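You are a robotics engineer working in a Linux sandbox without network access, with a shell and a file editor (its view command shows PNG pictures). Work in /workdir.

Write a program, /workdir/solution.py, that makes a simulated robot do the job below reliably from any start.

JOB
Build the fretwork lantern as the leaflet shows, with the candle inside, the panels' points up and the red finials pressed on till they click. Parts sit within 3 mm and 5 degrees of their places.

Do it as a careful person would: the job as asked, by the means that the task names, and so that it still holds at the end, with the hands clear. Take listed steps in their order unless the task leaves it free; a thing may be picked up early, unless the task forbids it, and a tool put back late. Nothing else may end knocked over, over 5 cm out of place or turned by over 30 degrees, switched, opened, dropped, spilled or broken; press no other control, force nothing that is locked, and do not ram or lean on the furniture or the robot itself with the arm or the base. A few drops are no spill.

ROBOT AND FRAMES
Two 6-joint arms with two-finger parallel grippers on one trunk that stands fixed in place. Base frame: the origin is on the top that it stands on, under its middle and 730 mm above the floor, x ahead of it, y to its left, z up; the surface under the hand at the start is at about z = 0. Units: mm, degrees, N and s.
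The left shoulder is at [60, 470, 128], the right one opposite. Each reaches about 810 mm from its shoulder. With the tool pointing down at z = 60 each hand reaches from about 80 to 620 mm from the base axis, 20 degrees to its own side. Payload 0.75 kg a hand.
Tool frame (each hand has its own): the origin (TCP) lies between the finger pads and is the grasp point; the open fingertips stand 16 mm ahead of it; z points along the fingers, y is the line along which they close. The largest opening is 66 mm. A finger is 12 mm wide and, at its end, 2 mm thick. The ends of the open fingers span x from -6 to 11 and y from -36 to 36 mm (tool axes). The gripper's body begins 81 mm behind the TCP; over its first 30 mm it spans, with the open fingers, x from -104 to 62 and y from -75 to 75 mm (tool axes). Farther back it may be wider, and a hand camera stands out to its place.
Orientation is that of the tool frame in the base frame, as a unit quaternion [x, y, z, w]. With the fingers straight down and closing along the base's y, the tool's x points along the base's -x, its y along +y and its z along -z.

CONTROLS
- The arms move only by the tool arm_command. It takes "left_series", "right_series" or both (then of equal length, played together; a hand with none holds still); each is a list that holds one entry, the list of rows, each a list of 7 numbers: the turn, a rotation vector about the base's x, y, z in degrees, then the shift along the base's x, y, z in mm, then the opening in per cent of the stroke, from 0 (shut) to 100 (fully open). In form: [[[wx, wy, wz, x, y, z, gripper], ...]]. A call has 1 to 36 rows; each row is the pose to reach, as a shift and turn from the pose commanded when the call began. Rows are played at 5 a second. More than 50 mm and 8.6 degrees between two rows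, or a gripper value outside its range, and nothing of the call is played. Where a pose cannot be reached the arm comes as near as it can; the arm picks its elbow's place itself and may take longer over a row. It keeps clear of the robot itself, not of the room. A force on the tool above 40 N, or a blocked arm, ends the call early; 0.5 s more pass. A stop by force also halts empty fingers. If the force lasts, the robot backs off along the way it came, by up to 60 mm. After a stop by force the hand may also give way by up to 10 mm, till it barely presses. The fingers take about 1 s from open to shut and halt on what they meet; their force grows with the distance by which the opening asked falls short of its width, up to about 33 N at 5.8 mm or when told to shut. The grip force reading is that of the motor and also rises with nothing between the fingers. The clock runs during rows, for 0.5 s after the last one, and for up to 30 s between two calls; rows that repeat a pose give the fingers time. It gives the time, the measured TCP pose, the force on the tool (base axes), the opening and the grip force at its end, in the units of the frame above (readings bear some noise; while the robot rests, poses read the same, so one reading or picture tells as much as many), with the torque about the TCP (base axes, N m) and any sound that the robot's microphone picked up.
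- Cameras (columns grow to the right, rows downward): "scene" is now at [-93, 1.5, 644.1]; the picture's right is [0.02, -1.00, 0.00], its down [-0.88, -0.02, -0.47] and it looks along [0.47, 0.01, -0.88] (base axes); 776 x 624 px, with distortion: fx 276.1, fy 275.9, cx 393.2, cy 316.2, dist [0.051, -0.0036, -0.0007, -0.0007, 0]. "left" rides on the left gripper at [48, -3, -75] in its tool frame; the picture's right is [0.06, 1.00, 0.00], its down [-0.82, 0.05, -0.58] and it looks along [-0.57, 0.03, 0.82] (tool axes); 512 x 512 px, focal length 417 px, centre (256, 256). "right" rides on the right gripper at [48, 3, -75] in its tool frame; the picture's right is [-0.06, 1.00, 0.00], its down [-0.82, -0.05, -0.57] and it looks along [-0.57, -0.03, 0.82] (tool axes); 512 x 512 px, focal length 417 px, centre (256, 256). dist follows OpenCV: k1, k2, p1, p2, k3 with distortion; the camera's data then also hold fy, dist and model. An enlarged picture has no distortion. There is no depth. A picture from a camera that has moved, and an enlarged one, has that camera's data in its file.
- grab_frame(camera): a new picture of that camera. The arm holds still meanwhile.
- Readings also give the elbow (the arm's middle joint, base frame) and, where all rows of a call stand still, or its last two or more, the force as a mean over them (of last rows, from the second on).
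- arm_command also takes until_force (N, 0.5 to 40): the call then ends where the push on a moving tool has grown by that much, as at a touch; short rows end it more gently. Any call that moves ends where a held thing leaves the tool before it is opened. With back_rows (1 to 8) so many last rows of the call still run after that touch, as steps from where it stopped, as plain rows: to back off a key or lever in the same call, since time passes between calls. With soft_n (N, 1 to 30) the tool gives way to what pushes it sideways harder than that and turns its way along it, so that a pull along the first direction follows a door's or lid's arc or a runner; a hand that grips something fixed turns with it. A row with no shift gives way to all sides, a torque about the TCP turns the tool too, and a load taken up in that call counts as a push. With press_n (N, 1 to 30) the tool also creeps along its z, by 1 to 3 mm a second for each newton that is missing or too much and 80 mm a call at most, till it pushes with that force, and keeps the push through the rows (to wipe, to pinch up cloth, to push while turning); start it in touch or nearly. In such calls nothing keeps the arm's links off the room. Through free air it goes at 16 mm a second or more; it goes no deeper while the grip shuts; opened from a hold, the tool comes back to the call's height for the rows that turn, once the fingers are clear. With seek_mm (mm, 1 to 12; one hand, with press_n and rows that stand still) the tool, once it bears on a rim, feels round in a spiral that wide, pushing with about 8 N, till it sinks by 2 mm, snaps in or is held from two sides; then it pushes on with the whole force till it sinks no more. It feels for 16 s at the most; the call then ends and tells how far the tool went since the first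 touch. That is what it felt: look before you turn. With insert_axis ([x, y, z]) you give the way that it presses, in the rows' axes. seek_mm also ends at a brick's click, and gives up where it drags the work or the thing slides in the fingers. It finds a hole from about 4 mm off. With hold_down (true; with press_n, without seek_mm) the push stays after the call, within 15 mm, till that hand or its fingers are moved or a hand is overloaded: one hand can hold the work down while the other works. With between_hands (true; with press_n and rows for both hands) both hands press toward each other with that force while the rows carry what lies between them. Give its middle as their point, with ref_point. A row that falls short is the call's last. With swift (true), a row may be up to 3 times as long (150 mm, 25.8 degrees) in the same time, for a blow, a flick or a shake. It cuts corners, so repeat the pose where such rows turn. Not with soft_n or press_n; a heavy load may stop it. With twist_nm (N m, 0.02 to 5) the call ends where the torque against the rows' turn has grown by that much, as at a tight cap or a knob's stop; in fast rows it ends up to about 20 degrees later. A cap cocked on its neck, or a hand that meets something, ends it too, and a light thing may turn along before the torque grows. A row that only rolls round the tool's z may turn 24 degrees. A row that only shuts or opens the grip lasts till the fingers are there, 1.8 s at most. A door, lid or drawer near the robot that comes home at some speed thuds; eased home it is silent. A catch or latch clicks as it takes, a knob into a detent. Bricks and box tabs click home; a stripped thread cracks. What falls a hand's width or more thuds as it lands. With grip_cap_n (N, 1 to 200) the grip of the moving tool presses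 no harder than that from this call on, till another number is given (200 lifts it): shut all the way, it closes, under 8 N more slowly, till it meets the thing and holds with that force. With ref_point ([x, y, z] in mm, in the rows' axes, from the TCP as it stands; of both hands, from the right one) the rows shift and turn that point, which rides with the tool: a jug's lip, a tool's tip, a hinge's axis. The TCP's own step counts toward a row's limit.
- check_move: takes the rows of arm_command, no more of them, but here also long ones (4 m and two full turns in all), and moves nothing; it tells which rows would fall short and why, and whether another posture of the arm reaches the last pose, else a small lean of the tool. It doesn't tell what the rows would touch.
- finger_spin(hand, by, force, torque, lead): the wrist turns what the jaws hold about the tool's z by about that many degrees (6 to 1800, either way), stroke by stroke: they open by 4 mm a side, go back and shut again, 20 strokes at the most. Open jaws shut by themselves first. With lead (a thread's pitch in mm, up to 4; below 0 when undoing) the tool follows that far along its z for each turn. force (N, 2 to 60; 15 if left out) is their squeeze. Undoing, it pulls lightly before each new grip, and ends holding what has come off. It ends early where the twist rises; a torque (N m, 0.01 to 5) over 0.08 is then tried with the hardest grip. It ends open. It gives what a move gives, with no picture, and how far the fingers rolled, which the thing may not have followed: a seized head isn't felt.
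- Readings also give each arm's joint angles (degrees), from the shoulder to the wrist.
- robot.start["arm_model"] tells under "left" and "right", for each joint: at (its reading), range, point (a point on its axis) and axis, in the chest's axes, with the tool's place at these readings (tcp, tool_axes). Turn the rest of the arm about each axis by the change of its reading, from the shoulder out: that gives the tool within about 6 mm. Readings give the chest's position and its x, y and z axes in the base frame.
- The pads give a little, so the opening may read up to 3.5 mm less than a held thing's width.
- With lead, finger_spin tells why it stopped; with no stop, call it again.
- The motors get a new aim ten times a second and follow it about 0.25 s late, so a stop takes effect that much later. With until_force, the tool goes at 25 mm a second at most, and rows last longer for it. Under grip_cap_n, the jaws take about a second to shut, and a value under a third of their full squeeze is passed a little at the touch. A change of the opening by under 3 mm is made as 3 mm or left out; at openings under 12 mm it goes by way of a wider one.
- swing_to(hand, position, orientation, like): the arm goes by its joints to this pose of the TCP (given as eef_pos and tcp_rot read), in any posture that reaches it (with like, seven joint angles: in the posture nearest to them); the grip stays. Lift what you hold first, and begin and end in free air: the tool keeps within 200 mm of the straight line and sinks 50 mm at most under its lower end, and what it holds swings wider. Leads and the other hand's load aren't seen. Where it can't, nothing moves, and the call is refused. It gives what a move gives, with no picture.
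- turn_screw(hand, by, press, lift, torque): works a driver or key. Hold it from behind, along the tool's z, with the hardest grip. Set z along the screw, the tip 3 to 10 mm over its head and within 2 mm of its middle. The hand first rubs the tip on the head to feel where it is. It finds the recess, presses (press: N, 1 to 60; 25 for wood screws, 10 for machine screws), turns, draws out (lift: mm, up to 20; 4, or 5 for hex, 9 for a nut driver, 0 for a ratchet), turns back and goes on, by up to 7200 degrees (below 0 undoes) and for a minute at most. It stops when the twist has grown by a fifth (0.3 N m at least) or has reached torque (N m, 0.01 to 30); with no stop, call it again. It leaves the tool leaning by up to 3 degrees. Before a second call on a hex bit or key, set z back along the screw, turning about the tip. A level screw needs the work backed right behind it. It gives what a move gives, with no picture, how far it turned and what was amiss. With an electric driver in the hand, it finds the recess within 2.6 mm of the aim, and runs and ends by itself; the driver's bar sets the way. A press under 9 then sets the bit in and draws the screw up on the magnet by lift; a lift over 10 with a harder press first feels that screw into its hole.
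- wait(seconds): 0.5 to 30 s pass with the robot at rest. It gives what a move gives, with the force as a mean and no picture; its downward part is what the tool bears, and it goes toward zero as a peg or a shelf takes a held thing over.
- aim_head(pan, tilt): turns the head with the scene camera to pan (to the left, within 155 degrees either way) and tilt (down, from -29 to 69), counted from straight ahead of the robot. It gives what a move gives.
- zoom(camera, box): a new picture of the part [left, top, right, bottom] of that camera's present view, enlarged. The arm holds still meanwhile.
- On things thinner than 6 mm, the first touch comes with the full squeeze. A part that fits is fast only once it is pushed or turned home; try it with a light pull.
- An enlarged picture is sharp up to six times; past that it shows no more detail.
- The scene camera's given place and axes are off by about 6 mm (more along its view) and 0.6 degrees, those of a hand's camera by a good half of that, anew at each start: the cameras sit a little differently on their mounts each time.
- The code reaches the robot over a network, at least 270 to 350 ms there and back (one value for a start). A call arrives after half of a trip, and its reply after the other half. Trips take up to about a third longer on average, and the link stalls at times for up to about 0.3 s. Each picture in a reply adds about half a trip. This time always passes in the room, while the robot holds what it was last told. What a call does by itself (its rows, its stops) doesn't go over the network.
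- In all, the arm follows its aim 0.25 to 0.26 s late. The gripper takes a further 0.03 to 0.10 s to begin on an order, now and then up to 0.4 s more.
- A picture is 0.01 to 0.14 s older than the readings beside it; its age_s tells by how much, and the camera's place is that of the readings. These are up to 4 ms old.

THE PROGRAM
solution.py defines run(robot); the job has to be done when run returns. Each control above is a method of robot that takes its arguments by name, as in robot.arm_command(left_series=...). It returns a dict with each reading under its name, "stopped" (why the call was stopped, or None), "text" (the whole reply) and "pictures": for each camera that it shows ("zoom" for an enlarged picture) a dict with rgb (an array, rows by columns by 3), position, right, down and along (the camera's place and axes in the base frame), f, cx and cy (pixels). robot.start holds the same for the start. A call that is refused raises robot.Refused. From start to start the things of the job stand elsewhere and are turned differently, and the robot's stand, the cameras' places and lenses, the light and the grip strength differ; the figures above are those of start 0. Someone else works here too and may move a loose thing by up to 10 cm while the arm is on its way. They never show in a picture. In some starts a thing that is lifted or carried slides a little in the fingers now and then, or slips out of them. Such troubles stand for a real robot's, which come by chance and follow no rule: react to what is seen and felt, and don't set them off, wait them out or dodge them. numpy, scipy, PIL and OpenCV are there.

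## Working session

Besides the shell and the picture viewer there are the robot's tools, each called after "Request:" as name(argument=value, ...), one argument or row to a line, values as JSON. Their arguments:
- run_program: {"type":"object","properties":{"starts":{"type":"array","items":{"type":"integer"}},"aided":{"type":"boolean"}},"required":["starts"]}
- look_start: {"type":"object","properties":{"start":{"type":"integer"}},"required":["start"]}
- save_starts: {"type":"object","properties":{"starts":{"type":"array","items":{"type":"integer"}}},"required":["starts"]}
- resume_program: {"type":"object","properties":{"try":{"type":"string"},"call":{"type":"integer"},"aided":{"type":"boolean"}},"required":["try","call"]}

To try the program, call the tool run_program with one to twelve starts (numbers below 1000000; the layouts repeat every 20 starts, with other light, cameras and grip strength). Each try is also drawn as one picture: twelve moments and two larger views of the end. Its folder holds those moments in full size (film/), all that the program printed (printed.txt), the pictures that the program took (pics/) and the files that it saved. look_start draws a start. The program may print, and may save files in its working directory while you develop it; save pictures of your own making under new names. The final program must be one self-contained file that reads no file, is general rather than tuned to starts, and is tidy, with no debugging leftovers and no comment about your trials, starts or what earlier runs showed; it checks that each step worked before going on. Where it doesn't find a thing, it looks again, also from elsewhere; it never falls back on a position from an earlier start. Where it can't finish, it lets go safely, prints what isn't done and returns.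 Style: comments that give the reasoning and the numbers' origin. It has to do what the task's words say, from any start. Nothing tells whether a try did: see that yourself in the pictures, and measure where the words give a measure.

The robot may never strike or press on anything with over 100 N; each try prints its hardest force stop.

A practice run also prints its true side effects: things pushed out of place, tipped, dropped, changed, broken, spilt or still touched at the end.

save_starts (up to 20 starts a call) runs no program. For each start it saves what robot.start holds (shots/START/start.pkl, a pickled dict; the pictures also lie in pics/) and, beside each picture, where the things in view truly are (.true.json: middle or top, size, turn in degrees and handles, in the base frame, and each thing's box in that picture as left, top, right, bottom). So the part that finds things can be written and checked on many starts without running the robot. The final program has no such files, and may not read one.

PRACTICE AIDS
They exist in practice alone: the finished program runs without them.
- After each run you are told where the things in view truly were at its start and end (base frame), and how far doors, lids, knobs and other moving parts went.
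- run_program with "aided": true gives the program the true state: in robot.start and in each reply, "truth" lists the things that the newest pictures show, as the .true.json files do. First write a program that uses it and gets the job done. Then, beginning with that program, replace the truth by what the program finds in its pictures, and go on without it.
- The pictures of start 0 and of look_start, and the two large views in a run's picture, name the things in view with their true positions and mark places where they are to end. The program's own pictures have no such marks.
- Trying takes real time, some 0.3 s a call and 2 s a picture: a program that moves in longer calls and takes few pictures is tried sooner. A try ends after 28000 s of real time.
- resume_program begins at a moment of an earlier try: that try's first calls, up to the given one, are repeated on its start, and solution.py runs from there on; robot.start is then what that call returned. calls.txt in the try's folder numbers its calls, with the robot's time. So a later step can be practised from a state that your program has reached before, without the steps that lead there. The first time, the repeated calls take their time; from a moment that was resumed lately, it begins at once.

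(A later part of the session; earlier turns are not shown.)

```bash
        price += np.maximum(25 - np.abs(wrap([yaw_of(site) for site in sites] - sight, 90)), 0) / 10
        self.site = sites[price.argmin()]
        log('site', brief(self.site), round(price.min(), 1), 'foot', brief(self.foot.pose))  # dev

    def in_the_way(self, thing, site):
        if thing.kind in (CUP, CANDLE):         # these are taken while the foot is still bare
            return np.abs(apply(inv(site), thing.pose[:3, 3])[:2]).max() < 64 + thing.kind.radius + 14
        return apart(thing.pose, site) < self.ELBOW_ROOM + thing.kind.radius

    # -- bringing parts --
    def plan(self, thing, goals, rise):
        return make_plan(self.ready, self.solids(but=[thing]), thing, self.lift(thing), goals, rise)

    def plan_relay(self, thing, goals, rise):
        """A plan that stands a thing on a free spot from which it can be brought to one of goals,
        at the cost of both moves."""
        kind = thing.kind
        if kind.standing is None:
            return None
        spots = np.array([frame([x, y, 0], rot_z(a)) for x in range(110, 440, 20) for y in range(-340, 341, 20)
                          for a in ([0] if kind.round else [0, 30, 60])])
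        room = self.gaps(spots[:, :3, 3] + 10 * UP, self.solids(but=[thing])) - kind.radius
        free = (room > 15) & np.array([thing is self.foot or apart(spot, self.site) > self.ELBOW_ROOM + kind.radius + 10
                                       for spot in spots])
        spots, price = spots[free], np.maximum(50 - room[free], 0) / 15
        there = handling(self.ready, kind, spots, 12)
        price += (there + handling(self.ready, kind, [thing.pose], self.lift(thing))).min(axis=1)
        price += (there + handling(self.arms, kind, goals, rise).min(axis=0)[:there.shape[1]]).min(axis=1) if self.ready == self.arms else 0
        price += lengths(spots[:, :3, 3] - thing.pose[:3, 3]) / 400
        best = None
        for k in np.argsort(price)[:5]:
            first = np.isfinite(price[k]) and self.plan(thing, [spots[k]], 12)
            second = first and make_plan(self.arms, self.solids(but=[thing]), Thing(kind, spots[k], kind.standing), 12, goals, rise)
            if second:
                first.cost += second.cost + self.RELAY
                best = first if best is None or first.cost < best.cost else best
        return best

    def fetch(self, things, goals, rise):
        """Takes one of the things in a grasp that serves for one of goals, by way of a free spot if need be."""
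        for _ in range(6):
            direct = min(filter(None, (self.plan(thing, goals, rise) for thing in things)), key=lambda p: p.cost, default=None)
            plans = [direct] if direct else []
            if not direct or direct.cost > 2 * self.RELAY:
                plans += filter(None, (self.plan_relay(thing, goals, rise) for thing in things))
            if not plans:
                raise Trouble(f"neither arm can bring the {things[0].kind.name} to its place")
            plan = min(plans, key=lambda p: p.cost)
            log(plan.thing.kind.name, 'direct' if plan is direct else 'RELAY', plan.arm.name, round(plan.cost, 1), 'lean', round(180 - tilt_of(plan.grasp)), brief(plan.source), brief(plan.goal))  # dev
            if self.take(plan, self.lift(plan.thing)):
                if plan is direct:
                    return plan.arm
                self.set_down(plan.arm, plan.goal)
        raise Trouble(f"the {things[0].kind.name} can't be got hold of")

    @property
    def busy(self):
        """The arm that holds something, if any."""
        return next((arm for arm in self.arms if arm.load), None)

    def station(self, arm, goals, rise):
        """Of the held part's poses at goals, the best one for the way that it is held now."""
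        kind = arm.load.kind
        goal = best_station(Room(arm, self.solids(), kind.opening), kind, goals, inv(arm.hold), rise, np.inf)[1]
        if goal is None:
            raise Trouble(f"the {kind.name} can't be put in its place as it is held")
        return goal

    def clear_site(self):
        if self.busy:
            self.put_back(self.busy)
        for _ in range(12):
            thing = next((t for t in self.loose() if t.kind.round and self.in_the_way(t, self.site)), None)
            plan = thing and self.plan_relay(thing, [self.site @ seat for seat in thing.kind.seats], self.rise(thing.kind))
            if not plan:
                return
            log(thing.kind.name, 'ASIDE', plan.arm.name, round(plan.cost, 1), 'lean', round(180 - tilt_of(plan.grasp)), brief(plan.source), brief(plan.goal))  # dev
            if self.take(plan, self.lift(thing)):
                self.set_down(plan.arm, plan.goal)

    def place_foot(self):
        if self.busy or apart(self.foot.pose, self.site) > 6 or abs(wrap(yaw_of(self.foot.pose) - yaw_of(self.site), 90)) > 5:
            arm = self.busy or self.fetch([self.foot], [self.site], 12)
            self.set_down(arm, self.station(arm, [self.site], 12))
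        self.calibrate_all()

    # -- putting parts in --
    def guides(self, kind, place):
        return [g for g in self.built(self.GUIDES.get(kind, FOOT)) if apart(g.place, place) < 70]

    def watch(self, arm, kind, place):
        """Pictures from the hand and from the head, which tell how the lantern stands.
        What is left of each camera's error is taken out by fitting the lantern in its picture."""
        parts = [part for part in self.built() if KIT.index(part.kind) < KIT.index(kind) and not part.kind.round]
        lantern, others = self.lantern(parts), self.solids(but=[self.foot] + parts)
        views = [arm.look(), self.head_shot(apply(self.foot.pose @ place, 0.5 * kind.entry * UP))]
        if arm.load:
            arm.load.pose = arm.carried
            others += arm.load.solids()
        fit = fit_pose(views[1:], lantern, self.foot.pose, [1.5, 1.5, 0.03, 0.02, 0.02, 1.0], others, tries=500)
        if fit.support > 0.6 and fit.count > 40:
            self.put(self.foot, upright(shifted(fit.pose, -fit.pose[2, 3] * UP)))
        fits = [fit_pose([view], lantern, self.foot.pose, [0.7, 0.7, 0.5, 0.1, 0.1, 0.15], others, tries=400) for view in views]
        found = [(view, fit) for view, fit in zip(views, fits) if fit.support > 0.55 and fit.count > 20]
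        if not found:
            raise Trouble("the lantern isn't where it was")
        for view, fit in found:
            view.correct(self.foot.pose @ inv(fit.pose))
        return views

    def mouth(self, views, kind, place):
        """A part's pose as it first touches its place, allowing for how the parts that guide it stand just now."""
        T, guides = shifted(place, kind.entry * UP), self.guides(kind, place)
        if guides:
            points = np.array([[*(g.place if g.kind is POST else T)[:2, 3], T[2, 3]] for g in guides])
            moved = []
            for guide, point in zip(guides, points):
                fit = self.fit(views, guide, [guide.pose], [0.4, 0.4, 0.1, 0.4, 0.4, 0.1 if guide.kind.round else 0.8])
                seat = inv(self.foot.pose) @ fit.pose if fit.support > 0.7 else guide.seat
                moved.append(apply(seat @ inv(guide.place), point) - point)
            levers = points - T[:3, 3]
            turn = np.cross(levers, moved)[:, 2].sum() / ((levers ** 2).sum() + 1.0)
            T = nudged(T, np.r_[np.mean(moved, axis=0)[:2], 0, 0, 0, np.degrees(turn)])
            log('      guides', np.array(moved)[:, :2].ravel())  # dev
        return self.foot.pose @ T

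    def enter(self, arm, place, turn):
        """Gets the held part's tips into their holes. The arm lands within about half a millimetre of its aim, which
        is all the play there is, so it touches down lightly, looks, and tries again with the miss taken out.
        Returns where the arm's readings put the part, less where it is seen."""
        thing, kind = arm.load, arm.load.kind
        middle, bias = kind.tips.mean(axis=0), None
        for attempt in range(16):
            views = self.watch(arm, kind, place)
            self.see_load(arm, views, 0.5)
            mouth = self.mouth(views, kind, place) @ turn
            offset = apply(arm.carried, middle) - apply(thing.pose, middle)
            miss = apply(thing.pose, kind.tips) - apply(mouth, kind.tips)
            log('   try', attempt, 'miss', miss.mean(axis=0), round(miss[:, 2].max(), 1), 'turn', difference(thing.pose, mouth)[3:], 'F', arm.reply[arm.name + '_wrist_force'], 'reg', offset)  # dev
            if attempt == 0:
                bias = offset
            elif miss[:, 2].max() < -2.0:
                return offset
            else:
                bias = bias - 0.4 * np.clip(miss.mean(axis=0), -1.5, 1.5) * (1, 1, 0)
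                arm.slide(shifted(arm.tool, 4 * UP), pace=3, free=False)
            T = shifted(mouth, bias) @ inv(arm.hold)
            if attempt == 0 and kind is PANEL:          # there are only 2 mm between its ends and the pins
                arm.settle(shifted(T, (PIN + 6) * UP), apply(arm.hold, middle), within=1.0, tries=2)
            arm.slide(shifted(T, 5 * UP), pace=4)
            arm.settle(shifted(T, 5 * UP), apply(arm.hold, middle), within=0.7, tries=2)
            arm.slide(shifted(T, -4.5 * UP), pace=1.5, free=False)
        raise Trouble(f"the {kind.name} won't go into its place")

    def lower(self, arm, goal):
        """Lowers the part to the goal in stages, each checked, and leans on it with 4 to 12 N if it sticks.
        The soft arm presses with about 0.7 N for each millimetre by which its aim lies beyond."""
        def height():
            return arm.carried[2, 3] - goal[2, 3]

        kind = arm.load.kind
        near = 3.0 if kind is FINIAL else 1.5       # a finial rides 2 mm high till it is pressed on
        stages = np.r_[np.arange(height() - 14, 10, -28), 0]
        for stage in stages:
            for push in (0.0 if stage else 3.0, 8.0, 14.0):
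                arm.slide(shifted(goal, (stage - push) * UP) @ inv(arm.hold), pace=3, free=False)
                log('   lower', round(stage), push, difference(arm.carried, goal), arm.reply[arm.name + '_wrist_force'])  # dev
                if height() - stage < (4.0 if stage else near):
                    break
            else:
                arm.relax()
                raise Trouble(f"the {kind.name} sticks on its way in")

    def press(self, arm, goal):
        """Presses a finial on till it clicks, which takes 10 to 20 N."""
        for push in range(16, 47, 6):
            if arm.snapped or arm.reply[arm.name + "_wrist_force"][2] > 31:
                break
            arm.slide(shifted(goal, -push * UP) @ inv(arm.hold), pace=4, free=False)
            log('   press', push, difference(arm.carried, goal), arm.reply[arm.name + '_wrist_force'])  # dev
        arm.relax()
        if not arm.snapped:
            raise Trouble("the finial didn't click")

    def install(self, kind, place):
        goals, rise = [self.foot.pose @ place], self.rise(kind)
        if not self.busy and not self.loose(kind):
            self.hunt(kind)
        if not self.busy and not self.loose(kind):
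            raise Trouble(f"no {kind.name} is to be seen")
        arm = self.busy or self.fetch(self.loose(kind), goals, rise)
        thing, goal = arm.load, self.station(arm, goals, rise)
        turn = inv(goals[0]) @ goal
        self.go(arm, arm.joints_for(shifted(goal, rise * UP) @ inv(arm.hold)))
        arm.snapped = False
        offset = self.enter(arm, place, turn)
        goal = shifted(self.foot.pose @ place @ turn, offset)
        self.lower(arm, goal)
        if kind is FINIAL:
            self.press(arm, goal)
        self.leave(arm)
        self.confirm(arm, thing, place, turn)

    def confirm(self, arm, thing, place, turn):
        """With the hand drawn back, looks whether the part sits in its place."""
        kind = thing.kind
        thing.pose = thing.pose @ inv(turn)
        views = self.watch(arm, kind, place)
        fit = self.fit(views, thing, [self.foot.pose @ place, thing.pose], [0.8, 0.8, 1.0, 0.7, 0.7, 0.1 if kind.round else 1.0])
        thing.pose, seat = fit.pose, inv(self.foot.pose) @ fit.pose
        log('   left at', round(fit.support, 2), fit.count, difference(seat, place))  # dev
        middle = kind.core.mean(axis=0)
        if fit.support < 0.55 or norm(apply(seat, middle) - apply(place, middle)) > 2.8 or tilt_of(seat) > 4:
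            raise Trouble(f"the {kind.name} doesn't sit in its place")
        thing.place, thing.seat = place, seat

    # -- when things go wrong --
    def put_back(self, arm):
        """Lowers the held thing to where it came from, and lets go."""
        thing = arm.load
        self.go(arm, arm.joints_for(shifted(thing.home, 28 * UP) @ inv(arm.hold)))
        arm.settle(shifted(thing.home, 22 * UP) @ inv(arm.hold), PAD, within=0.7, tries=4)
        arm.slide(shifted(thing.home, -2 * UP) @ inv(arm.hold), pace=3, free=False)
        self.leave(arm)

    def recover(self):
        """Takes stock: what the fingers still hold, and where everything else is."""
        for arm in self.arms:
            if not arm.aim_known:
                arm.relax()
            if arm.load and arm.opening < min(0.4 * arm.load.kind.width, 3.0):
                arm.load.pose, arm.load, arm.hold = arm.load.home, None, None
            if not arm.load and arm.asked == 0:
                arm.grip(min(arm.opening + 14, Arm.STROKE))
        self.locate()

    def insist(self, step, *arguments):
        """Tries a step till it works, five times at the most. Returns whether it did."""
        for attempt in range(5):
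            try:
                if attempt:
                    self.recover()
                step(*arguments)
                checkpoint(self, step.__name__ + str(len(self.built())))  # dev
                return True
            except Trouble as trouble:
                print(f"Trouble: {trouble}.")
                log('TROUBLE', trouble)  # dev
        return False

    # -- the whole of it --
    def find_foot(self):
        self.survey()
        if not self.foot:
            self.hunt(FOOT)
        if not self.foot:
            raise Trouble("the foot is not to be seen")
        self.calibrate_all()

    def find_kit(self):
        self.survey()
        for kind in KIT:
            if self.lacking(kind):
                self.hunt(kind)
        self.choose_site()

    def unfilled(self, kind):
        return [place for place in kind.seats if not any(np.allclose(part.place, place) for part in self.built(kind))]

    def build(self):
        for step in (self.find_foot, self.find_kit, self.clear_site, self.place_foot):
            if step.__name__ in self.__dict__.setdefault('done', []): continue  # dev
            self.done.append(step.__name__)  # dev
            if not self.insist(step):
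                return
        for kind in KIT[1:]:
            for place in self.unfilled(kind):
                if not self.insist(self.install, kind, place):
                    return

    def finish(self):
        """Empties the hands and takes them clear."""
        try:
            if self.busy:
                self.put_back(self.busy)
            self.use(None)
        except Trouble as trouble:
            print(f"Trouble: {trouble}.")
        left = [f"{kind.name} ({len(self.unfilled(kind))})" for kind in KIT[1:] if self.unfilled(kind)]
        print("Not yet built in: " + ", ".join(left) if left else "The lantern is built.")


def run(robot):
    job = Job(robot)
    try:
        job.build()
    finally:
        job.finish()
E
python3 - <<'E'
p='/workdir/src/h_plan.py'; s=open(p).read()
s=s.replace('''    and place is what that should be."""''','''    and place is what that should be. home is where it was last taken from."""''').replace("self.seat = self.place = None","self.seat = self.place = self.home = None")
open(p,'w').write(s)
p='/workdir/dev/build.py'
open(p,'w').write('''"""build.py [tail...]: solution.py = src/*.py (+ a development tail); with no tail, lines marked '# dev' are dropped"""
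import glob,sys
text=''.join(open(f).read() for f in sorted(glob.glob('/workdir/src/*.py')))
if len(sys.argv)==1: text=''.join(l for l in text.splitlines(True) if not l.rstrip().endswith('# dev'))
for t in sys.argv[1:]:
    text+='\\n\\n'+open(t).read()
open('/workdir/solution.py','w').write(text)
compile(text,'solution.py','exec')
print(len(text.split('\\n')),'lines')
''')
E
cat > dev/t_run.py <<'E'
def run(robot):
    job=begin(robot,Job)
    try: job.build()
    finally:
        job.finish(); log('END cpu',time.process_time())
E
cat > dev/mock.py <<'E'
exec(open('/workdir/dev/load.py').read())
def brief(T): return np.r_[T[:3,3],yaw_of(T)].round().astype(int).tolist()
VERB=len(sys.argv)>1 and sys.argv[1]=='-v'
LINES=[]
def log(*a):
    LINES.append(' '.join(map(str,a)))
    if VERB: print(*a)
def checkpoint(*a): pass
NAMES=dict(foot=FOOT,cup=CUP,votive=CANDLE,post=POST,panel=PANEL,roof=ROOF,finial=FINIAL,cowl=COWL)
class Mock(Job):
    ready=property(lambda s:s.arms)
    def __init__(s,n):
        rb=Rb(n); s.arms=[Arm(rb,'left'),Arm(rb,'right')]; s.head=sceneview(n); s.things=[]; s.racks=[]; s.site=None; s.rows=0
        s.leaflet=find_leaflet(s.head) if 0 else []
        for t in truths(n):
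            k=next(v for w,v in NAMES.items() if w in t['name']); P=true_pose(t); P[2,3]=k.rests[0].pose[2,3]
            s.things.append(Thing(k,P,k.rests[0]))
            if k.rests[0].rack: s.racks.append((k.rests[0].rack,P))
        s.foot=s.loose(FOOT)[0]
        for a in s.arms: a.q=a.joints_for(frame([250,-430*a.side,260],pointing(0)))
    def go(s,arm,q,opening=None):
        if q is None: raise Trouble('reach')
        if opening is not None: arm.asked=arm.opening=opening
        r=s.room(arm).route(q); s.rows+=len(r); arm.q=q
        if arm.load: s.top=max(apply(arm.tool_at(k)@arm.hold,arm.load.kind.cloud)[:,2].min() for k in r); log('      carried at',round(s.top))
    def take(s,plan,lift):
        arm=plan.arm; s.use(arm); T=plan.source@plan.grasp; s.go(arm,s.vantage(arm,T),plan.thing.kind.opening)
        arm.load,arm.hold=plan.thing,inv(plan.grasp); arm.q=arm.joints_for(shifted(T,lift*UP)); arm.asked=0; arm.opening=plan.thing.kind.width; return True
    def drop(s,arm,goal):
        t=arm.load; t.pose=goal; T=goal@inv(arm.hold); arm.load=arm.hold=None; arm.asked=arm.opening=t.kind.opening
        arm.q=arm.joints_for(shifted(T,-BACK_OFF*T[:3,2])); t.rest=t.kind.standing; return t
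    def set_down(s,arm,goal):
        s.go(arm,arm.joints_for(shifted(goal,12*UP)@inv(arm.hold))); s.drop(arm,goal)
    def calibrate_all(s): s.use(None)
    def install(s,kind,place):
        goals,rise=[s.foot.pose@place],s.rise(kind)
        if not s.loose(kind): return
        arm=s.fetch(s.loose(kind),goals,rise); goal=s.station(arm,goals,rise)
        s.go(arm,arm.joints_for(shifted(goal,rise*UP)@inv(arm.hold)))
        t=s.drop(arm,goal); t.pose=goals[0]; t.seat=t.place=place
for n in [int(a) for a in sys.argv[1:] if a!='-v'] or range(20):
    LINES.clear(); t0=time.time(); j=Mock(n); err=''
    try:
        j.choose_site(); t1=time.time()-t0; j.clear_site(); j.place_foot()
        for kind in KIT[1:]:
            for place in kind.seats: j.install(kind,place)
    except Trouble as e: err='FAIL '+str(e)
    P=[l.split() for l in LINES if ' lean ' in l]
    print(n,LINES[0],'%.0f/%.0fs'%(t1,time.time()-t0),err,'\n    ',' '.join('%s%s%s:%s/%s'%(p[0][:3],{'direct':'','RELAY':'*','ASIDE':'+'}[p[1]],p[2][0].upper(),p[3],p[5]) for p in P),flush=True)
E
(python3 dev/mock.py 0 1 2 3 4 5 6 7 8 9 > /tmp/m1.txt 2>&1 &) ; timeout 550 python3 dev/mock.py 10 11 12 13 14 15 16 17 18 19; sleep 15; cat /tmp/m1.txt
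```

```text
10 site [265, 45, 0, 75] 7.2 foot [246, 8, 0, -93] 5/33s  
     fooR:0.0/0 cupR:5.4/30 canL:0.8/0 posL:0.1/0 posL:0.1/0 posL:0.0/0 posL:0.5/0 panL:0.5/10 panL:0.3/10 panL:0.4/10 panL:0.6/10 rooR:2.2/0 finR:0.7/0 finR:4.4/38 finR:11.4/56 cowR:0.3/10
11 site [145, 195, 0, 75] 11.7 foot [419, -57, 0, -92] 5/27s  
     fooL:1.3/20 cupL:3.3/10 canL:5.8/45 posL:0.3/10 posL:1.7/20 posL:0.1/0 posL:0.1/0 panL:4.7/30 panL:1.4/20 panL:0.3/10 panL:0.3/10 roo*R:11.2/0 rooL:2.8/10 finL:1.7/20 fin*R:6.8/0 finL:1.9/20 finR:3.4/30 cowR:6.4/51
12 site [272, 61, 0, 77] 3.9 foot [272, 61, 0, 77] 3/17s  
     cupR:3.5/10 canR:1.4/10 posL:0.0/0 posL:0.4/0 posL:0.1/0 posL:0.1/0 panL:0.3/10 panL:0.5/10 panL:0.5/10 panL:0.3/10 rooR:2.4/0 finR:2.8/30 finR:1.0/10 finR:0.9/10 cowR:0.9/20
13 site [250, 45, 0, 75] 6.6 foot [336, 64, 0, -158] 3/21s  
     fin+R:5.3/0 fooL:0.0/0 cupR:3.0/0 canR:0.8/0 posL:0.1/0 posL:0.1/0 posL:0.1/0 posL:0.6/10 panL:0.5/10 panL:0.3/10 panL:0.5/10 panL:0.7/10 rooR:2.2/0 finR:0.7/0 finR:1.8/20 finR:2.0/20 cowR:0.3/10
14 site [250, 45, 0, 75] 5.2 foot [318, 47, 0, -3] 5/19s  
     fooL:0.1/0 cupR:3.0/0 canR:4.3/38 posL:0.0/0 posL:0.1/0 posL:0.0/0 posL:0.9/10 panL:0.5/10 panL:0.3/10 panL:0.5/10 panL:0.7/10 rooR:2.2/0 finR:0.7/0 finR:1.8/20 finR:2.4/20 cowR:0.2/10
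15 site [265, 60, 0, 75] 8.9 foot [58, 261, 0, 128] 3/10s FAIL neither arm can bring the foot to its place 
     fin+L:5.3/0
16 site [340, 60, 0, 75] 9.9 foot [425, 59, 0, -135] 3/20s  
     fin+L:5.5/10 fooL:0.0/0 cupR:3.3/10 canL:0.8/0 posL:0.1/0 posL:0.3/10 posL:0.0/0 posL:0.0/0 panL:1.5/10 panL:1.7/20 panL:0.2/10 panL:0.3/10 rooR:3.0/20 finL:0.7/0 finL:1.2/10 finR:4.1/38 cowR:1.2/20
17 site [265, 30, 0, 60] 7.1 foot [228, 48, 0, -88] 3/31s  
     fooR:0.0/0 cupL:3.0/0 canL:0.8/0 posL:0.3/10 posL:0.1/0 posL:0.0/0 posL:0.3/10 panL:1.6/10 panL:0.2/10 panL:0.4/10 panL:0.7/10 rooR:2.2/0 finR:1.8/20 finR:7.5/51 finR:11.1/56 cowR:0.2/10
18 site [250, 45, 0, 75] 5.5 foot [220, 38, 0, -117] 4/18s  
     fooR:0.0/0 cupR:3.0/0 canR:1.0/0 posL:0.0/0 posL:0.1/0 posL:0.0/0 posL:0.9/10 panL:0.5/10 panL:0.3/10 panL:0.5/10 panL:0.7/10 rooR:2.3/0 finR:0.7/0 finR:2.6/20 finR:3.0/30 cowR:0.2/10
19 site [250, 15, 0, 30] 14.8 foot [52, 224, 0, -52] 3/20s FAIL neither arm can bring the panel to its place 
     fin+R:5.3/0 fin+R:5.5/10 fooL:1.5/20 cupR:3.2/10 canL:0.8/0 posL:0.4/10 posL:0.1/0 posL:0.0/0 posL:0.4/10
0 site [250, 30, 0, 60] 6.9 foot [220, 24, 0, 168] 5/22s  
     fin+L:5.3/0 fooR:0.0/0 cupR:3.0/0 canR:1.1/10 posL:0.3/10 posL:0.1/0 posL:0.1/0 posL:0.4/10 panL:0.9/10 panL:0.2/10 panL:0.5/10 panL:0.9/10 rooR:2.3/0 finR:0.7/0 finL:0.7/0 finL:0.7/0 cowR:2.1/30
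1 site [250, 45, 0, 75] 5.3 foot [342, 39, 0, 165] 3/16s  
     fooL:0.1/0 cupL:5.0/30 canR:1.2/10 posL:0.1/0 posL:0.1/0 posL:0.1/0 posL:0.6/10 panL:0.5/10 panL:0.3/10 panL:0.5/10 panL:0.7/10 rooR:2.2/0 finR:0.7/0 finR:1.8/20 finR:2.0/20 cowR:0.2/10
2 site [235, 60, 0, 60] 9.0 foot [163, 17, 0, 131] 4/24s  
     fin+L:5.5/10 fooL:0.3/0 cupR:3.3/10 canL:0.8/0 posL:0.1/0 posL:0.1/0 posL:0.1/0 posL:0.4/10 panL:0.4/10 panL:0.2/10 panL:0.5/10 panL:0.3/10 rooR:2.4/10 finL:0.7/0 finR:1.8/20 finR:4.1/38 cowR:0.6/10
3 site [250, 45, 0, 75] 6.9 foot [228, 40, 0, -85] 5/20s  
     fooR:0.0/0 cupR:3.0/0 canR:0.8/0 posL:0.0/0 posL:0.1/0 posL:0.0/0 posL:0.9/10 panL:0.5/10 panL:0.3/10 panL:0.5/10 panL:0.7/10 rooR:2.3/0 finR:1.0/10 finR:3.0/30 finR:5.8/45 cowR:2.2/30
4 site [250, 45, 0, 75] 5.1 foot [274, 1, 0, -96] 5/18s  
     fooR:0.0/0 cupR:3.3/10 canR:0.8/0 posL:0.0/0 posL:0.1/0 posL:0.0/0 posL:0.9/10 panL:0.5/10 panL:0.3/10 panL:0.5/10 panL:0.7/10 rooR:2.3/0 finR:1.0/10 finR:1.9/20 finR:2.3/20 cowR:0.2/10
5 site [295, 0, 0, 60] 13.3 foot [108, 209, 0, 134] 3/24s  
     fin+R:5.5/10 fin+R:5.4/0 fooL:1.1/20 cupR:3.0/0 canR:0.8/0 posL:0.2/10 posL:0.0/0 posL:0.1/0 posL:1.2/20 panL:0.9/10 panL:0.5/10 panL:2.5/20 panL:6.5/30 rooR:2.2/0 finR:1.6/20 finR:1.7/20 finR:0.7/0 cowR:0.7/10
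6 site [250, 45, 0, 75] 7.6 foot [190, 42, 0, -89] 4/17s  
     cow+L:4.0/0 fooL:0.0/0 cupR:5.1/30 canR:1.4/10 posL:0.0/0 posL:0.1/0 posL:0.0/0 posL:0.9/10 panL:0.5/10 panL:0.3/10 panL:0.5/10 panL:0.7/10 rooR:2.3/0 finR:0.7/0 finR:1.9/20 finR:2.0/20 cowL:0.0/0
7 site [250, 45, 0, 75] 7.6 foot [175, -36, 0, 37] 3/19s  
     fooR:0.1/0 cupR:3.0/0 canR:1.6/10 posL:0.0/0 posL:0.1/0 posL:0.0/0 posL:0.9/10 panL:0.5/10 panL:0.3/10 panL:0.5/10 panL:0.7/10 rooR:2.3/0 finR:4.0/38 finR:5.8/45 finL:7.9/51 cowR:0.2/10
8 site [250, 45, 0, 75] 5.6 foot [345, 14, 0, 114] 5/18s  
     fooR:0.0/0 cupR:5.0/30 canR:0.8/0 posL:0.1/0 posL:0.1/0 posL:0.1/0 posL:0.6/10 panL:0.5/10 panL:0.3/10 panL:0.5/10 panL:0.7/10 rooR:2.3/0 finR:0.7/0 finR:1.9/20 finL:2.8/30 cowR:0.2/10
9 site [250, 45, 0, 75] 4.3 foot [109, 232, 0, -30] 3/18s  
     fooL:0.3/0 cupL:3.0/0 canR:1.0/0 posL:0.1/0 posL:0.1/0 posL:0.1/0 posL:0.6/10 panL:0.5/10 panL:0.3/10 panL:0.5/10 panL:0.7/10 rooR:2.2/0 finR:0.7/0 finL:0.7/0 finL:0.9/10 cowR:0.2/10
```

```bash
cd /workdir && python3 dev/build.py dev/common.py dev/t_run.py
```

```text
1958 lines
```

Request:
run_program(
  starts=[1,3,4],
)

```text
start 1: the program ran to its end; ended at 1248 s after 582 calls; force stops 0; side effects: none; picture: runs/027_start1/film.png
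truly, at the start (base frame, mm): lantern foot middle [342.0, 39.0, 11.0], turned 165.0 degrees; grooved post middle [273.0, 336.0, 75.0], turned 0.0 degrees; fretwork panel middle [403.0, 322.0, 56.0], turned 0.0 degrees; grooved post middle [273.0, 282.0, 75.0], turned 90.0 degrees; fretwork panel middle [403.0, 268.0, 56.0], turned 0.0 degrees; grooved post middle [273.0, 228.0, 75.0], turned -90.0 degrees; fretwork panel middle [403.0, 218.0, 56.0], turned 0.0 degrees; grooved post middle [273.0, 174.0, 75.0], turned 0.0 degrees; fretwork panel middle [403.0, 168.0, 56.0], turned 0.0 degrees; brass candle cup middle [96.0, 53.0, 7.0], turned -50.0 degrees; votive candle middle [109.0, -230.0, 20.0], turned 85.0 degrees; lantern roof middle [418.0, -129.0, 15.0], turned -89.0 degrees; brass cowl middle [216.0, -140.0, 20.0], turned 118.0 degrees; wooden finial middle [280.0, -270.0, 12.0], turned -18.0 degrees; wooden finial middle [342.0, -265.0, 12.0], turned 111.0 degrees; wooden finial middle [435.0, -312.0, 12.0], turned -131.0 degrees
truly, at the end (base frame, mm): lantern foot middle [253.0, 41.0, 11.0], turned 165.0 degrees; grooved post middle [197.0, 9.0, 77.0], turned 165.0 degrees; fretwork panel middle [298.0, 29.0, 74.0], turned 75.0 degrees; grooved post middle [221.0, 98.0, 77.0], turned 75.0 degrees; fretwork panel middle [266.0, 85.0, 74.0], turned -16.0 degrees; grooved post middle [285.0, -15.0, 77.0], turned -105.0 degrees; fretwork panel middle [209.0, 54.0, 74.0], turned -105.0 degrees; grooved post middle [310.0, 73.0, 77.0], turned -15.0 degrees; fretwork panel middle [241.0, -4.0, 74.0], turned 164.0 degrees; brass candle cup middle [253.0, 41.0, 24.0], turned -95.0 degrees; votive candle middle [253.0, 41.0, 40.0], turned 85.0 degrees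; lantern roof middle [253.0, 41.0, 132.0], turned -105.0 degrees; brass cowl middle [253.0, 42.0, 150.0], turned 148.0 degrees; wooden finial middle [285.0, -15.0, 149.0], turned 11.0 degrees; wooden finial middle [197.0, 9.0, 149.0], turned 126.0 degrees; wooden finial middle [310.0, 73.0, 149.0], turned -72.0 degrees
The lantern is built.

start 3: the program ran to its end; ended at 1210 s after 523 calls; force stops 0; side effects: none; picture: runs/027_start3/film.png
truly, at the start (base frame, mm): lantern foot middle [228.0, 40.0, 11.0], turned -85.0 degrees; grooved post middle [173.0, 336.0, 75.0], turned 0.0 degrees; fretwork panel middle [303.0, 322.0, 56.0], turned 0.0 degrees; grooved post middle [173.0, 282.0, 75.0], turned 90.0 degrees; fretwork panel middle [303.0, 268.0, 56.0], turned 0.0 degrees; grooved post middle [173.0, 228.0, 75.0], turned -90.0 degrees; fretwork panel middle [303.0, 218.0, 56.0], turned 0.0 degrees; grooved post middle [173.0, 174.0, 75.0], turned 0.0 degrees; fretwork panel middle [303.0, 168.0, 56.0], turned 0.0 degrees; brass candle cup middle [177.0, -354.0, 7.0], turned -34.0 degrees; votive candle middle [339.0, -47.0, 20.0], turned 141.0 degrees; lantern roof middle [348.0, -155.0, 17.0], turned -90.0 degrees; brass cowl middle [20.0, -289.0, 20.0], turned 144.0 degrees; wooden finial middle [98.0, -332.0, 12.0], turned -17.0 degrees; wooden finial middle [27.0, -76.0, 12.0], turned -121.0 degrees; wooden finial middle [82.0, -84.0, 12.0], turned 78.0 degrees
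truly, at the end (base frame, mm): lantern foot middle [249.0, 48.0, 11.0], turned -104.0 degrees; grooved post middle [193.0, 16.0, 77.0], turned 166.0 degrees; fretwork panel middle [294.0, 36.0, 74.0], turned 75.0 degrees; grooved post middle [216.0, 105.0, 77.0], turned 76.0 degrees; fretwork panel middle [261.0, 93.0, 74.0], turned -15.0 degrees; grooved post middle [282.0, -8.0, 77.0], turned -104.0 degrees; fretwork panel middle [205.0, 61.0, 74.0], turned -104.0 degrees; grooved post middle [305.0, 82.0, 77.0], turned -15.0 degrees; fretwork panel middle [237.0, 4.0, 74.0], turned 165.0 degrees; brass candle cup middle [249.0, 49.0, 24.0], turned -62.0 degrees; votive candle middle [249.0, 49.0, 40.0], turned 141.0 degrees; lantern roof middle [249.0, 48.0, 132.0], turned 166.0 degrees; brass cowl middle [249.0, 49.0, 150.0], turned 99.0 degrees; wooden finial middle [282.0, -8.0, 149.0], turned 89.0 degrees; wooden finial middle [193.0, 16.0, 149.0], turned -126.0 degrees; wooden finial middle [216.0, 105.0, 149.0], turned 32.0 degrees
The lantern is built.

start 4: the program ran to its end; ended at 1261 s after 570 calls; force stops 0; side effects: none; picture: runs/027_start4/film.png
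truly, at the start (base frame, mm): lantern foot middle [274.0, 1.0, 11.0], turned -96.0 degrees; grooved post middle [173.0, 336.0, 75.0], turned 0.0 degrees; fretwork panel middle [303.0, 322.0, 56.0], turned 0.0 degrees; grooved post middle [173.0, 282.0, 75.0], turned 90.0 degrees; fretwork panel middle [303.0, 268.0, 56.0], turned 0.0 degrees; grooved post middle [173.0, 228.0, 75.0], turned -90.0 degrees; fretwork panel middle [303.0, 218.0, 56.0], turned 0.0 degrees; grooved post middle [173.0, 174.0, 75.0], turned 0.0 degrees; fretwork panel middle [303.0, 168.0, 56.0], turned 0.0 degrees; brass candle cup middle [117.0, -346.0, 7.0], turned -74.0 degrees; votive candle middle [205.0, -247.0, 20.0], turned -50.0 degrees; lantern roof middle [348.0, -155.0, 17.0], turned -90.0 degrees; brass cowl middle [454.0, -298.0, 20.0], turned -39.0 degrees; wooden finial middle [153.0, -104.0, 12.0], turned -131.0 degrees; wooden finial middle [80.0, -181.0, 12.0], turned 163.0 degrees; wooden finial middle [104.0, -286.0, 12.0], turned 137.0 degrees
truly, at the end (base frame, mm): lantern foot middle [285.0, 30.0, 11.0], turned -106.0 degrees; grooved post middle [342.0, 61.0, 77.0], turned -16.0 degrees; fretwork panel middle [329.0, 17.0, 74.0], turned 74.0 degrees; grooved post middle [254.0, 87.0, 77.0], turned 74.0 degrees; fretwork panel middle [298.0, 74.0, 74.0], turned -17.0 degrees; grooved post middle [317.0, -27.0, 77.0], turned -106.0 degrees; fretwork panel middle [242.0, 43.0, 74.0], turned -106.0 degrees; grooved post middle [228.0, -2.0, 77.0], turned 164.0 degrees; fretwork panel middle [272.0, -14.0, 74.0], turned 163.0 degrees; brass candle cup middle [285.0, 30.0, 24.0], turned -151.0 degrees; votive candle middle [284.0, 29.0, 40.0], turned -82.0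 degrees; lantern roof middle [285.0, 30.0, 132.0], turned 164.0 degrees; brass cowl middle [286.0, 30.0, 150.0], turned -11.0 degrees; wooden finial middle [342.0, 61.0, 149.0], turned -171.0 degrees; wooden finial middle [254.0, 87.0, 149.0], turned 102.0 degrees; wooden finial middle [317.0, -27.0, 149.0], turned 90.0 degrees
The lantern is built.
```

```bash
cd /workdir && ls && ls src dev && wc -l src/*.py && ls runs | tail -8 && ls runs/027_start1 && cat runs/027_start1/printed.txt | head -50
```

```text
dev
pics
runs
shots
solution.py
src
start0
dev:
__pycache__
build.py
cal0.pkl
common.py
hands.pkl
held.pkl
kin.py
layouts.py
lib0.py
load.py
mock.py
mont.py
own.pkl
plot.py
resume.txt
t_det.py
t_fine.py
t_foot.py
t_head.py
t_measure.py
t_plan.py
t_post.py
t_rest.py
t_run.py
t_tiles.py

src:
a_geom.py
b_shape.py
c_parts.py
d_fit.py
e_arm.py
f_calib.py
g_survey.py
h_plan.py
i_cell.py
j_job.py
  108 src/a_geom.py
  148 src/b_shape.py
  174 src/c_parts.py
  177 src/d_fit.py
  239 src/e_arm.py
   87 src/f_calib.py
  135 src/g_survey.py
  188 src/h_plan.py
  280 src/i_cell.py
  351 src/j_job.py
 1887 total
022_start0
023_start0
024_start0
025_start0
026_start0
027_start1
027_start3
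027_start4
calls.txt
cp_clear_site0.pkl
cp_find_foot0.pkl
cp_find_kit0.pkl
cp_install1.pkl
cp_install10.pkl
cp_install11.pkl
cp_install12.pkl
cp_install13.pkl
cp_install14.pkl
cp_install15.pkl
cp_install16.pkl
cp_install2.pkl
cp_install3.pkl
cp_install4.pkl
cp_install5.pkl
cp_install6.pkl
cp_install7.pkl
cp_install8.pkl
cp_install9.pkl
cp_place_foot0.pkl
film
film.png
fit
fits.txt
log.txt
ov13.pkl
ov53.pkl
pics
printed.txt
solution.py
The lantern is built.
```

```bash
cd /workdir && for s in 1 3 4; do echo "== $s"; wc -l runs/027_start$s/log.txt; grep -n -E "TROUBLE|SLID|END" runs/027_start$s/log.txt; done; cat dev/common.py dev/t_run.py dev/build.py
```

```text
== 1
340 runs/027_start1/log.txt
178:341 729    SLID [-2.37 -1.28 -0.31  0.05 -1.65  0.16]
239:431 937    SLID [ 0.38 -0.68  2.04  0.89 -0.46 -1.16]
295:517 1112    SLID [-1.17 -0.77  2.17  0.09 -0.36 -0.03]
313:543 1167    SLID [ 1.23 -0.54 -3.06 -1.01  0.49 -0.18]
340:582 1248 END cpu 116.720581472
== 3
319 runs/027_start3/log.txt
109:202 472    SLID [-2.07  1.2   0.62 -0.42 -0.43 -0.09]
225:388 898    SLID [ 1.99  0.79 -1.6  -0.71  0.95 -0.13]
231:397 917    SLID [ 0.2  -0.09 -1.28  1.11 -2.1   0.2 ]
268:451 1040    SLID [ 1.14  0.55 -2.11 -0.37  0.78 -0.21]
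287:479 1111    SLID [ 0.79  0.13 -2.37  0.92  0.4  -1.15]
319:523 1210 END cpu 120.27917198
== 4
337 runs/027_start4/log.txt
263:462 1012    SLID [ 1.22 -0.12 -2.35 -0.51 -0.01  0.18]
337:570 1261 END cpu 126.836045336
# ---- development helpers ----
import pickle,time,sys,os
np.set_printoptions(precision=2,suppress=True,linewidth=200)
class Counted:
    def __init__(s,robot,n=0): s.__dict__.update(r=robot,n=n,start=robot.start,Refused=robot.Refused,clock=0.)
    def __getattr__(s,k):
        def call(**a):
            s.n+=1; r=getattr(s.r,k)(**a); s.clock=r.get('clock',s.clock)
            odd=[l for l in r['text'].split('\n') if not l.startswith(('left_','right_','chest','head','clock','left joints allow','right joints allow'))] if k not in('zoom','grab_frame') else []
            if odd or r['stopped']: log('   !',k,r['stopped'],odd)
            s.last=r
            return r
        return call
ROBOT=[None]
def log(*a):
    with open('log.txt','a') as f: print('%d %.0f'%(ROBOT[0].n,ROBOT[0].clock),*a,file=f)
class Pk(pickle.Pickler):
    def persistent_id(s,o):
        if isinstance(o,Counted): return 'robot'
        if isinstance(o,Kind): return o.name
        if isinstance(o,Rest): return [(k.name,i) for k in KIT for i,r in enumerate(k.rests) if r is o][0]
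        if isinstance(o,type) and o.__name__ in globals() and globals()[o.__name__] is o: return '#'+o.__name__
class Un(pickle.Unpickler):
    def persistent_load(s,i):
        K={k.name:k for k in KIT}
        return ROBOT[0] if i=='robot' else K[i[0]].rests[i[1]] if isinstance(i,tuple) else globals()[i[1:]] if i[0]=='#' else K[i]
def checkpoint(job,name):
    with open('cp_%s.pkl'%name,'wb') as f: Pk(f).dump((ROBOT[0].n,job))
    log('checkpoint',name)
def begin(robot,cls):
    ROBOT[0]=Counted(robot)
    if robot.start['clock']>0:
        n,job=Un(open(open('/workdir/dev/resume.txt').read().strip(),'rb')).load(); ROBOT[0].n=n
        return job
    return cls(ROBOT[0])
def brief(T): return np.r_[T[:3,3],to_rotvec(T[:3,:3])].round(1).tolist()
_overview=overview
def overview(robot):
    v=_overview(robot); pickle.dump(dict(rgb=cv2.imencode('.png',v.rgb)[1],position=v.pose[:3,3],right=v.pose[:3,0],down=v.pose[:3,1],along=v.pose[:3,2],f=v.f,cx=v.centre[0]+.5,cy=v.centre[1]+.5),open('ov%d.pkl'%ROBOT[0].n,'wb')); return v
_fit_pose=fit_pose
FITS=[]
_vi=View.__init__
def _v(self,p):
    _vi(self,p); self.n=ROBOT[0].n
View.__init__=_v
DRAW=[True]
def fit_pose(views,shape,guess,sigma,others=(),tries=1500):
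    f=_fit_pose(views,shape,guess,sigma,others,tries)
    if views[0].rgb.shape[1]<1000:
        name=next((k.name for k in KIT if k.shape is shape),'lantern'); each=[]
        for v in views:
            m=Matches(v,shape,f.pose,others,np.eye(6)*1e-3)
            if not m.count: each.append('-'); continue
            hit=((np.abs(m.offset)<2*np.hypot(.55,.1*m.scale)[:,None])&(m.strength>.25)).any(axis=1)
            each.append('%d:%d/%d'%(v.n,hit.sum(),m.count))
            if not DRAW[0] or (name=='lantern' and np.ndim(sigma)==1 and sigma[2]<.1): continue
            if not hasattr(v,'drawn'): v.drawn=cv2.resize(v.rgb,None,fx=1.5,fy=1.5,interpolation=cv2.INTER_CUBIC)
            for u,h in zip(m.uv,hit): cv2.circle(v.drawn,tuple(int(x) for x in np.round(((u+.5)*1.5-.5)*16)),16,(0,255,255) if h else (255,0,255),-1,cv2.LINE_AA,4)
            os.makedirs('fit',exist_ok=True); cv2.imwrite('fit/%04d.jpg'%v.n,v.drawn[...,::-1])
        with open('fits.txt','a') as o: print(views[0].n,name,'%.2f'%f.support,*each,'moved',difference(f.pose,guess),'sd',f.sigma,file=o)
    return f
def run(robot):
    job=begin(robot,Job)
    try: job.build()
    finally:
        job.finish(); log('END cpu',time.process_time())
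"""build.py [tail...]: solution.py = src/*.py (+ a development tail); with no tail, lines marked '# dev' are dropped"""
import glob,sys
text=''.join(open(f).read() for f in sorted(glob.glob('/workdir/src/*.py')))
if len(sys.argv)==1: text=''.join(l for l in text.splitlines(True) if not l.rstrip().endswith('# dev'))
for t in sys.argv[1:]:
    text+='\n\n'+open(t).read()
open('/workdir/solution.py','w').write(text)
compile(text,'solution.py','exec')
print(len(text.split('\n')),'lines')
```

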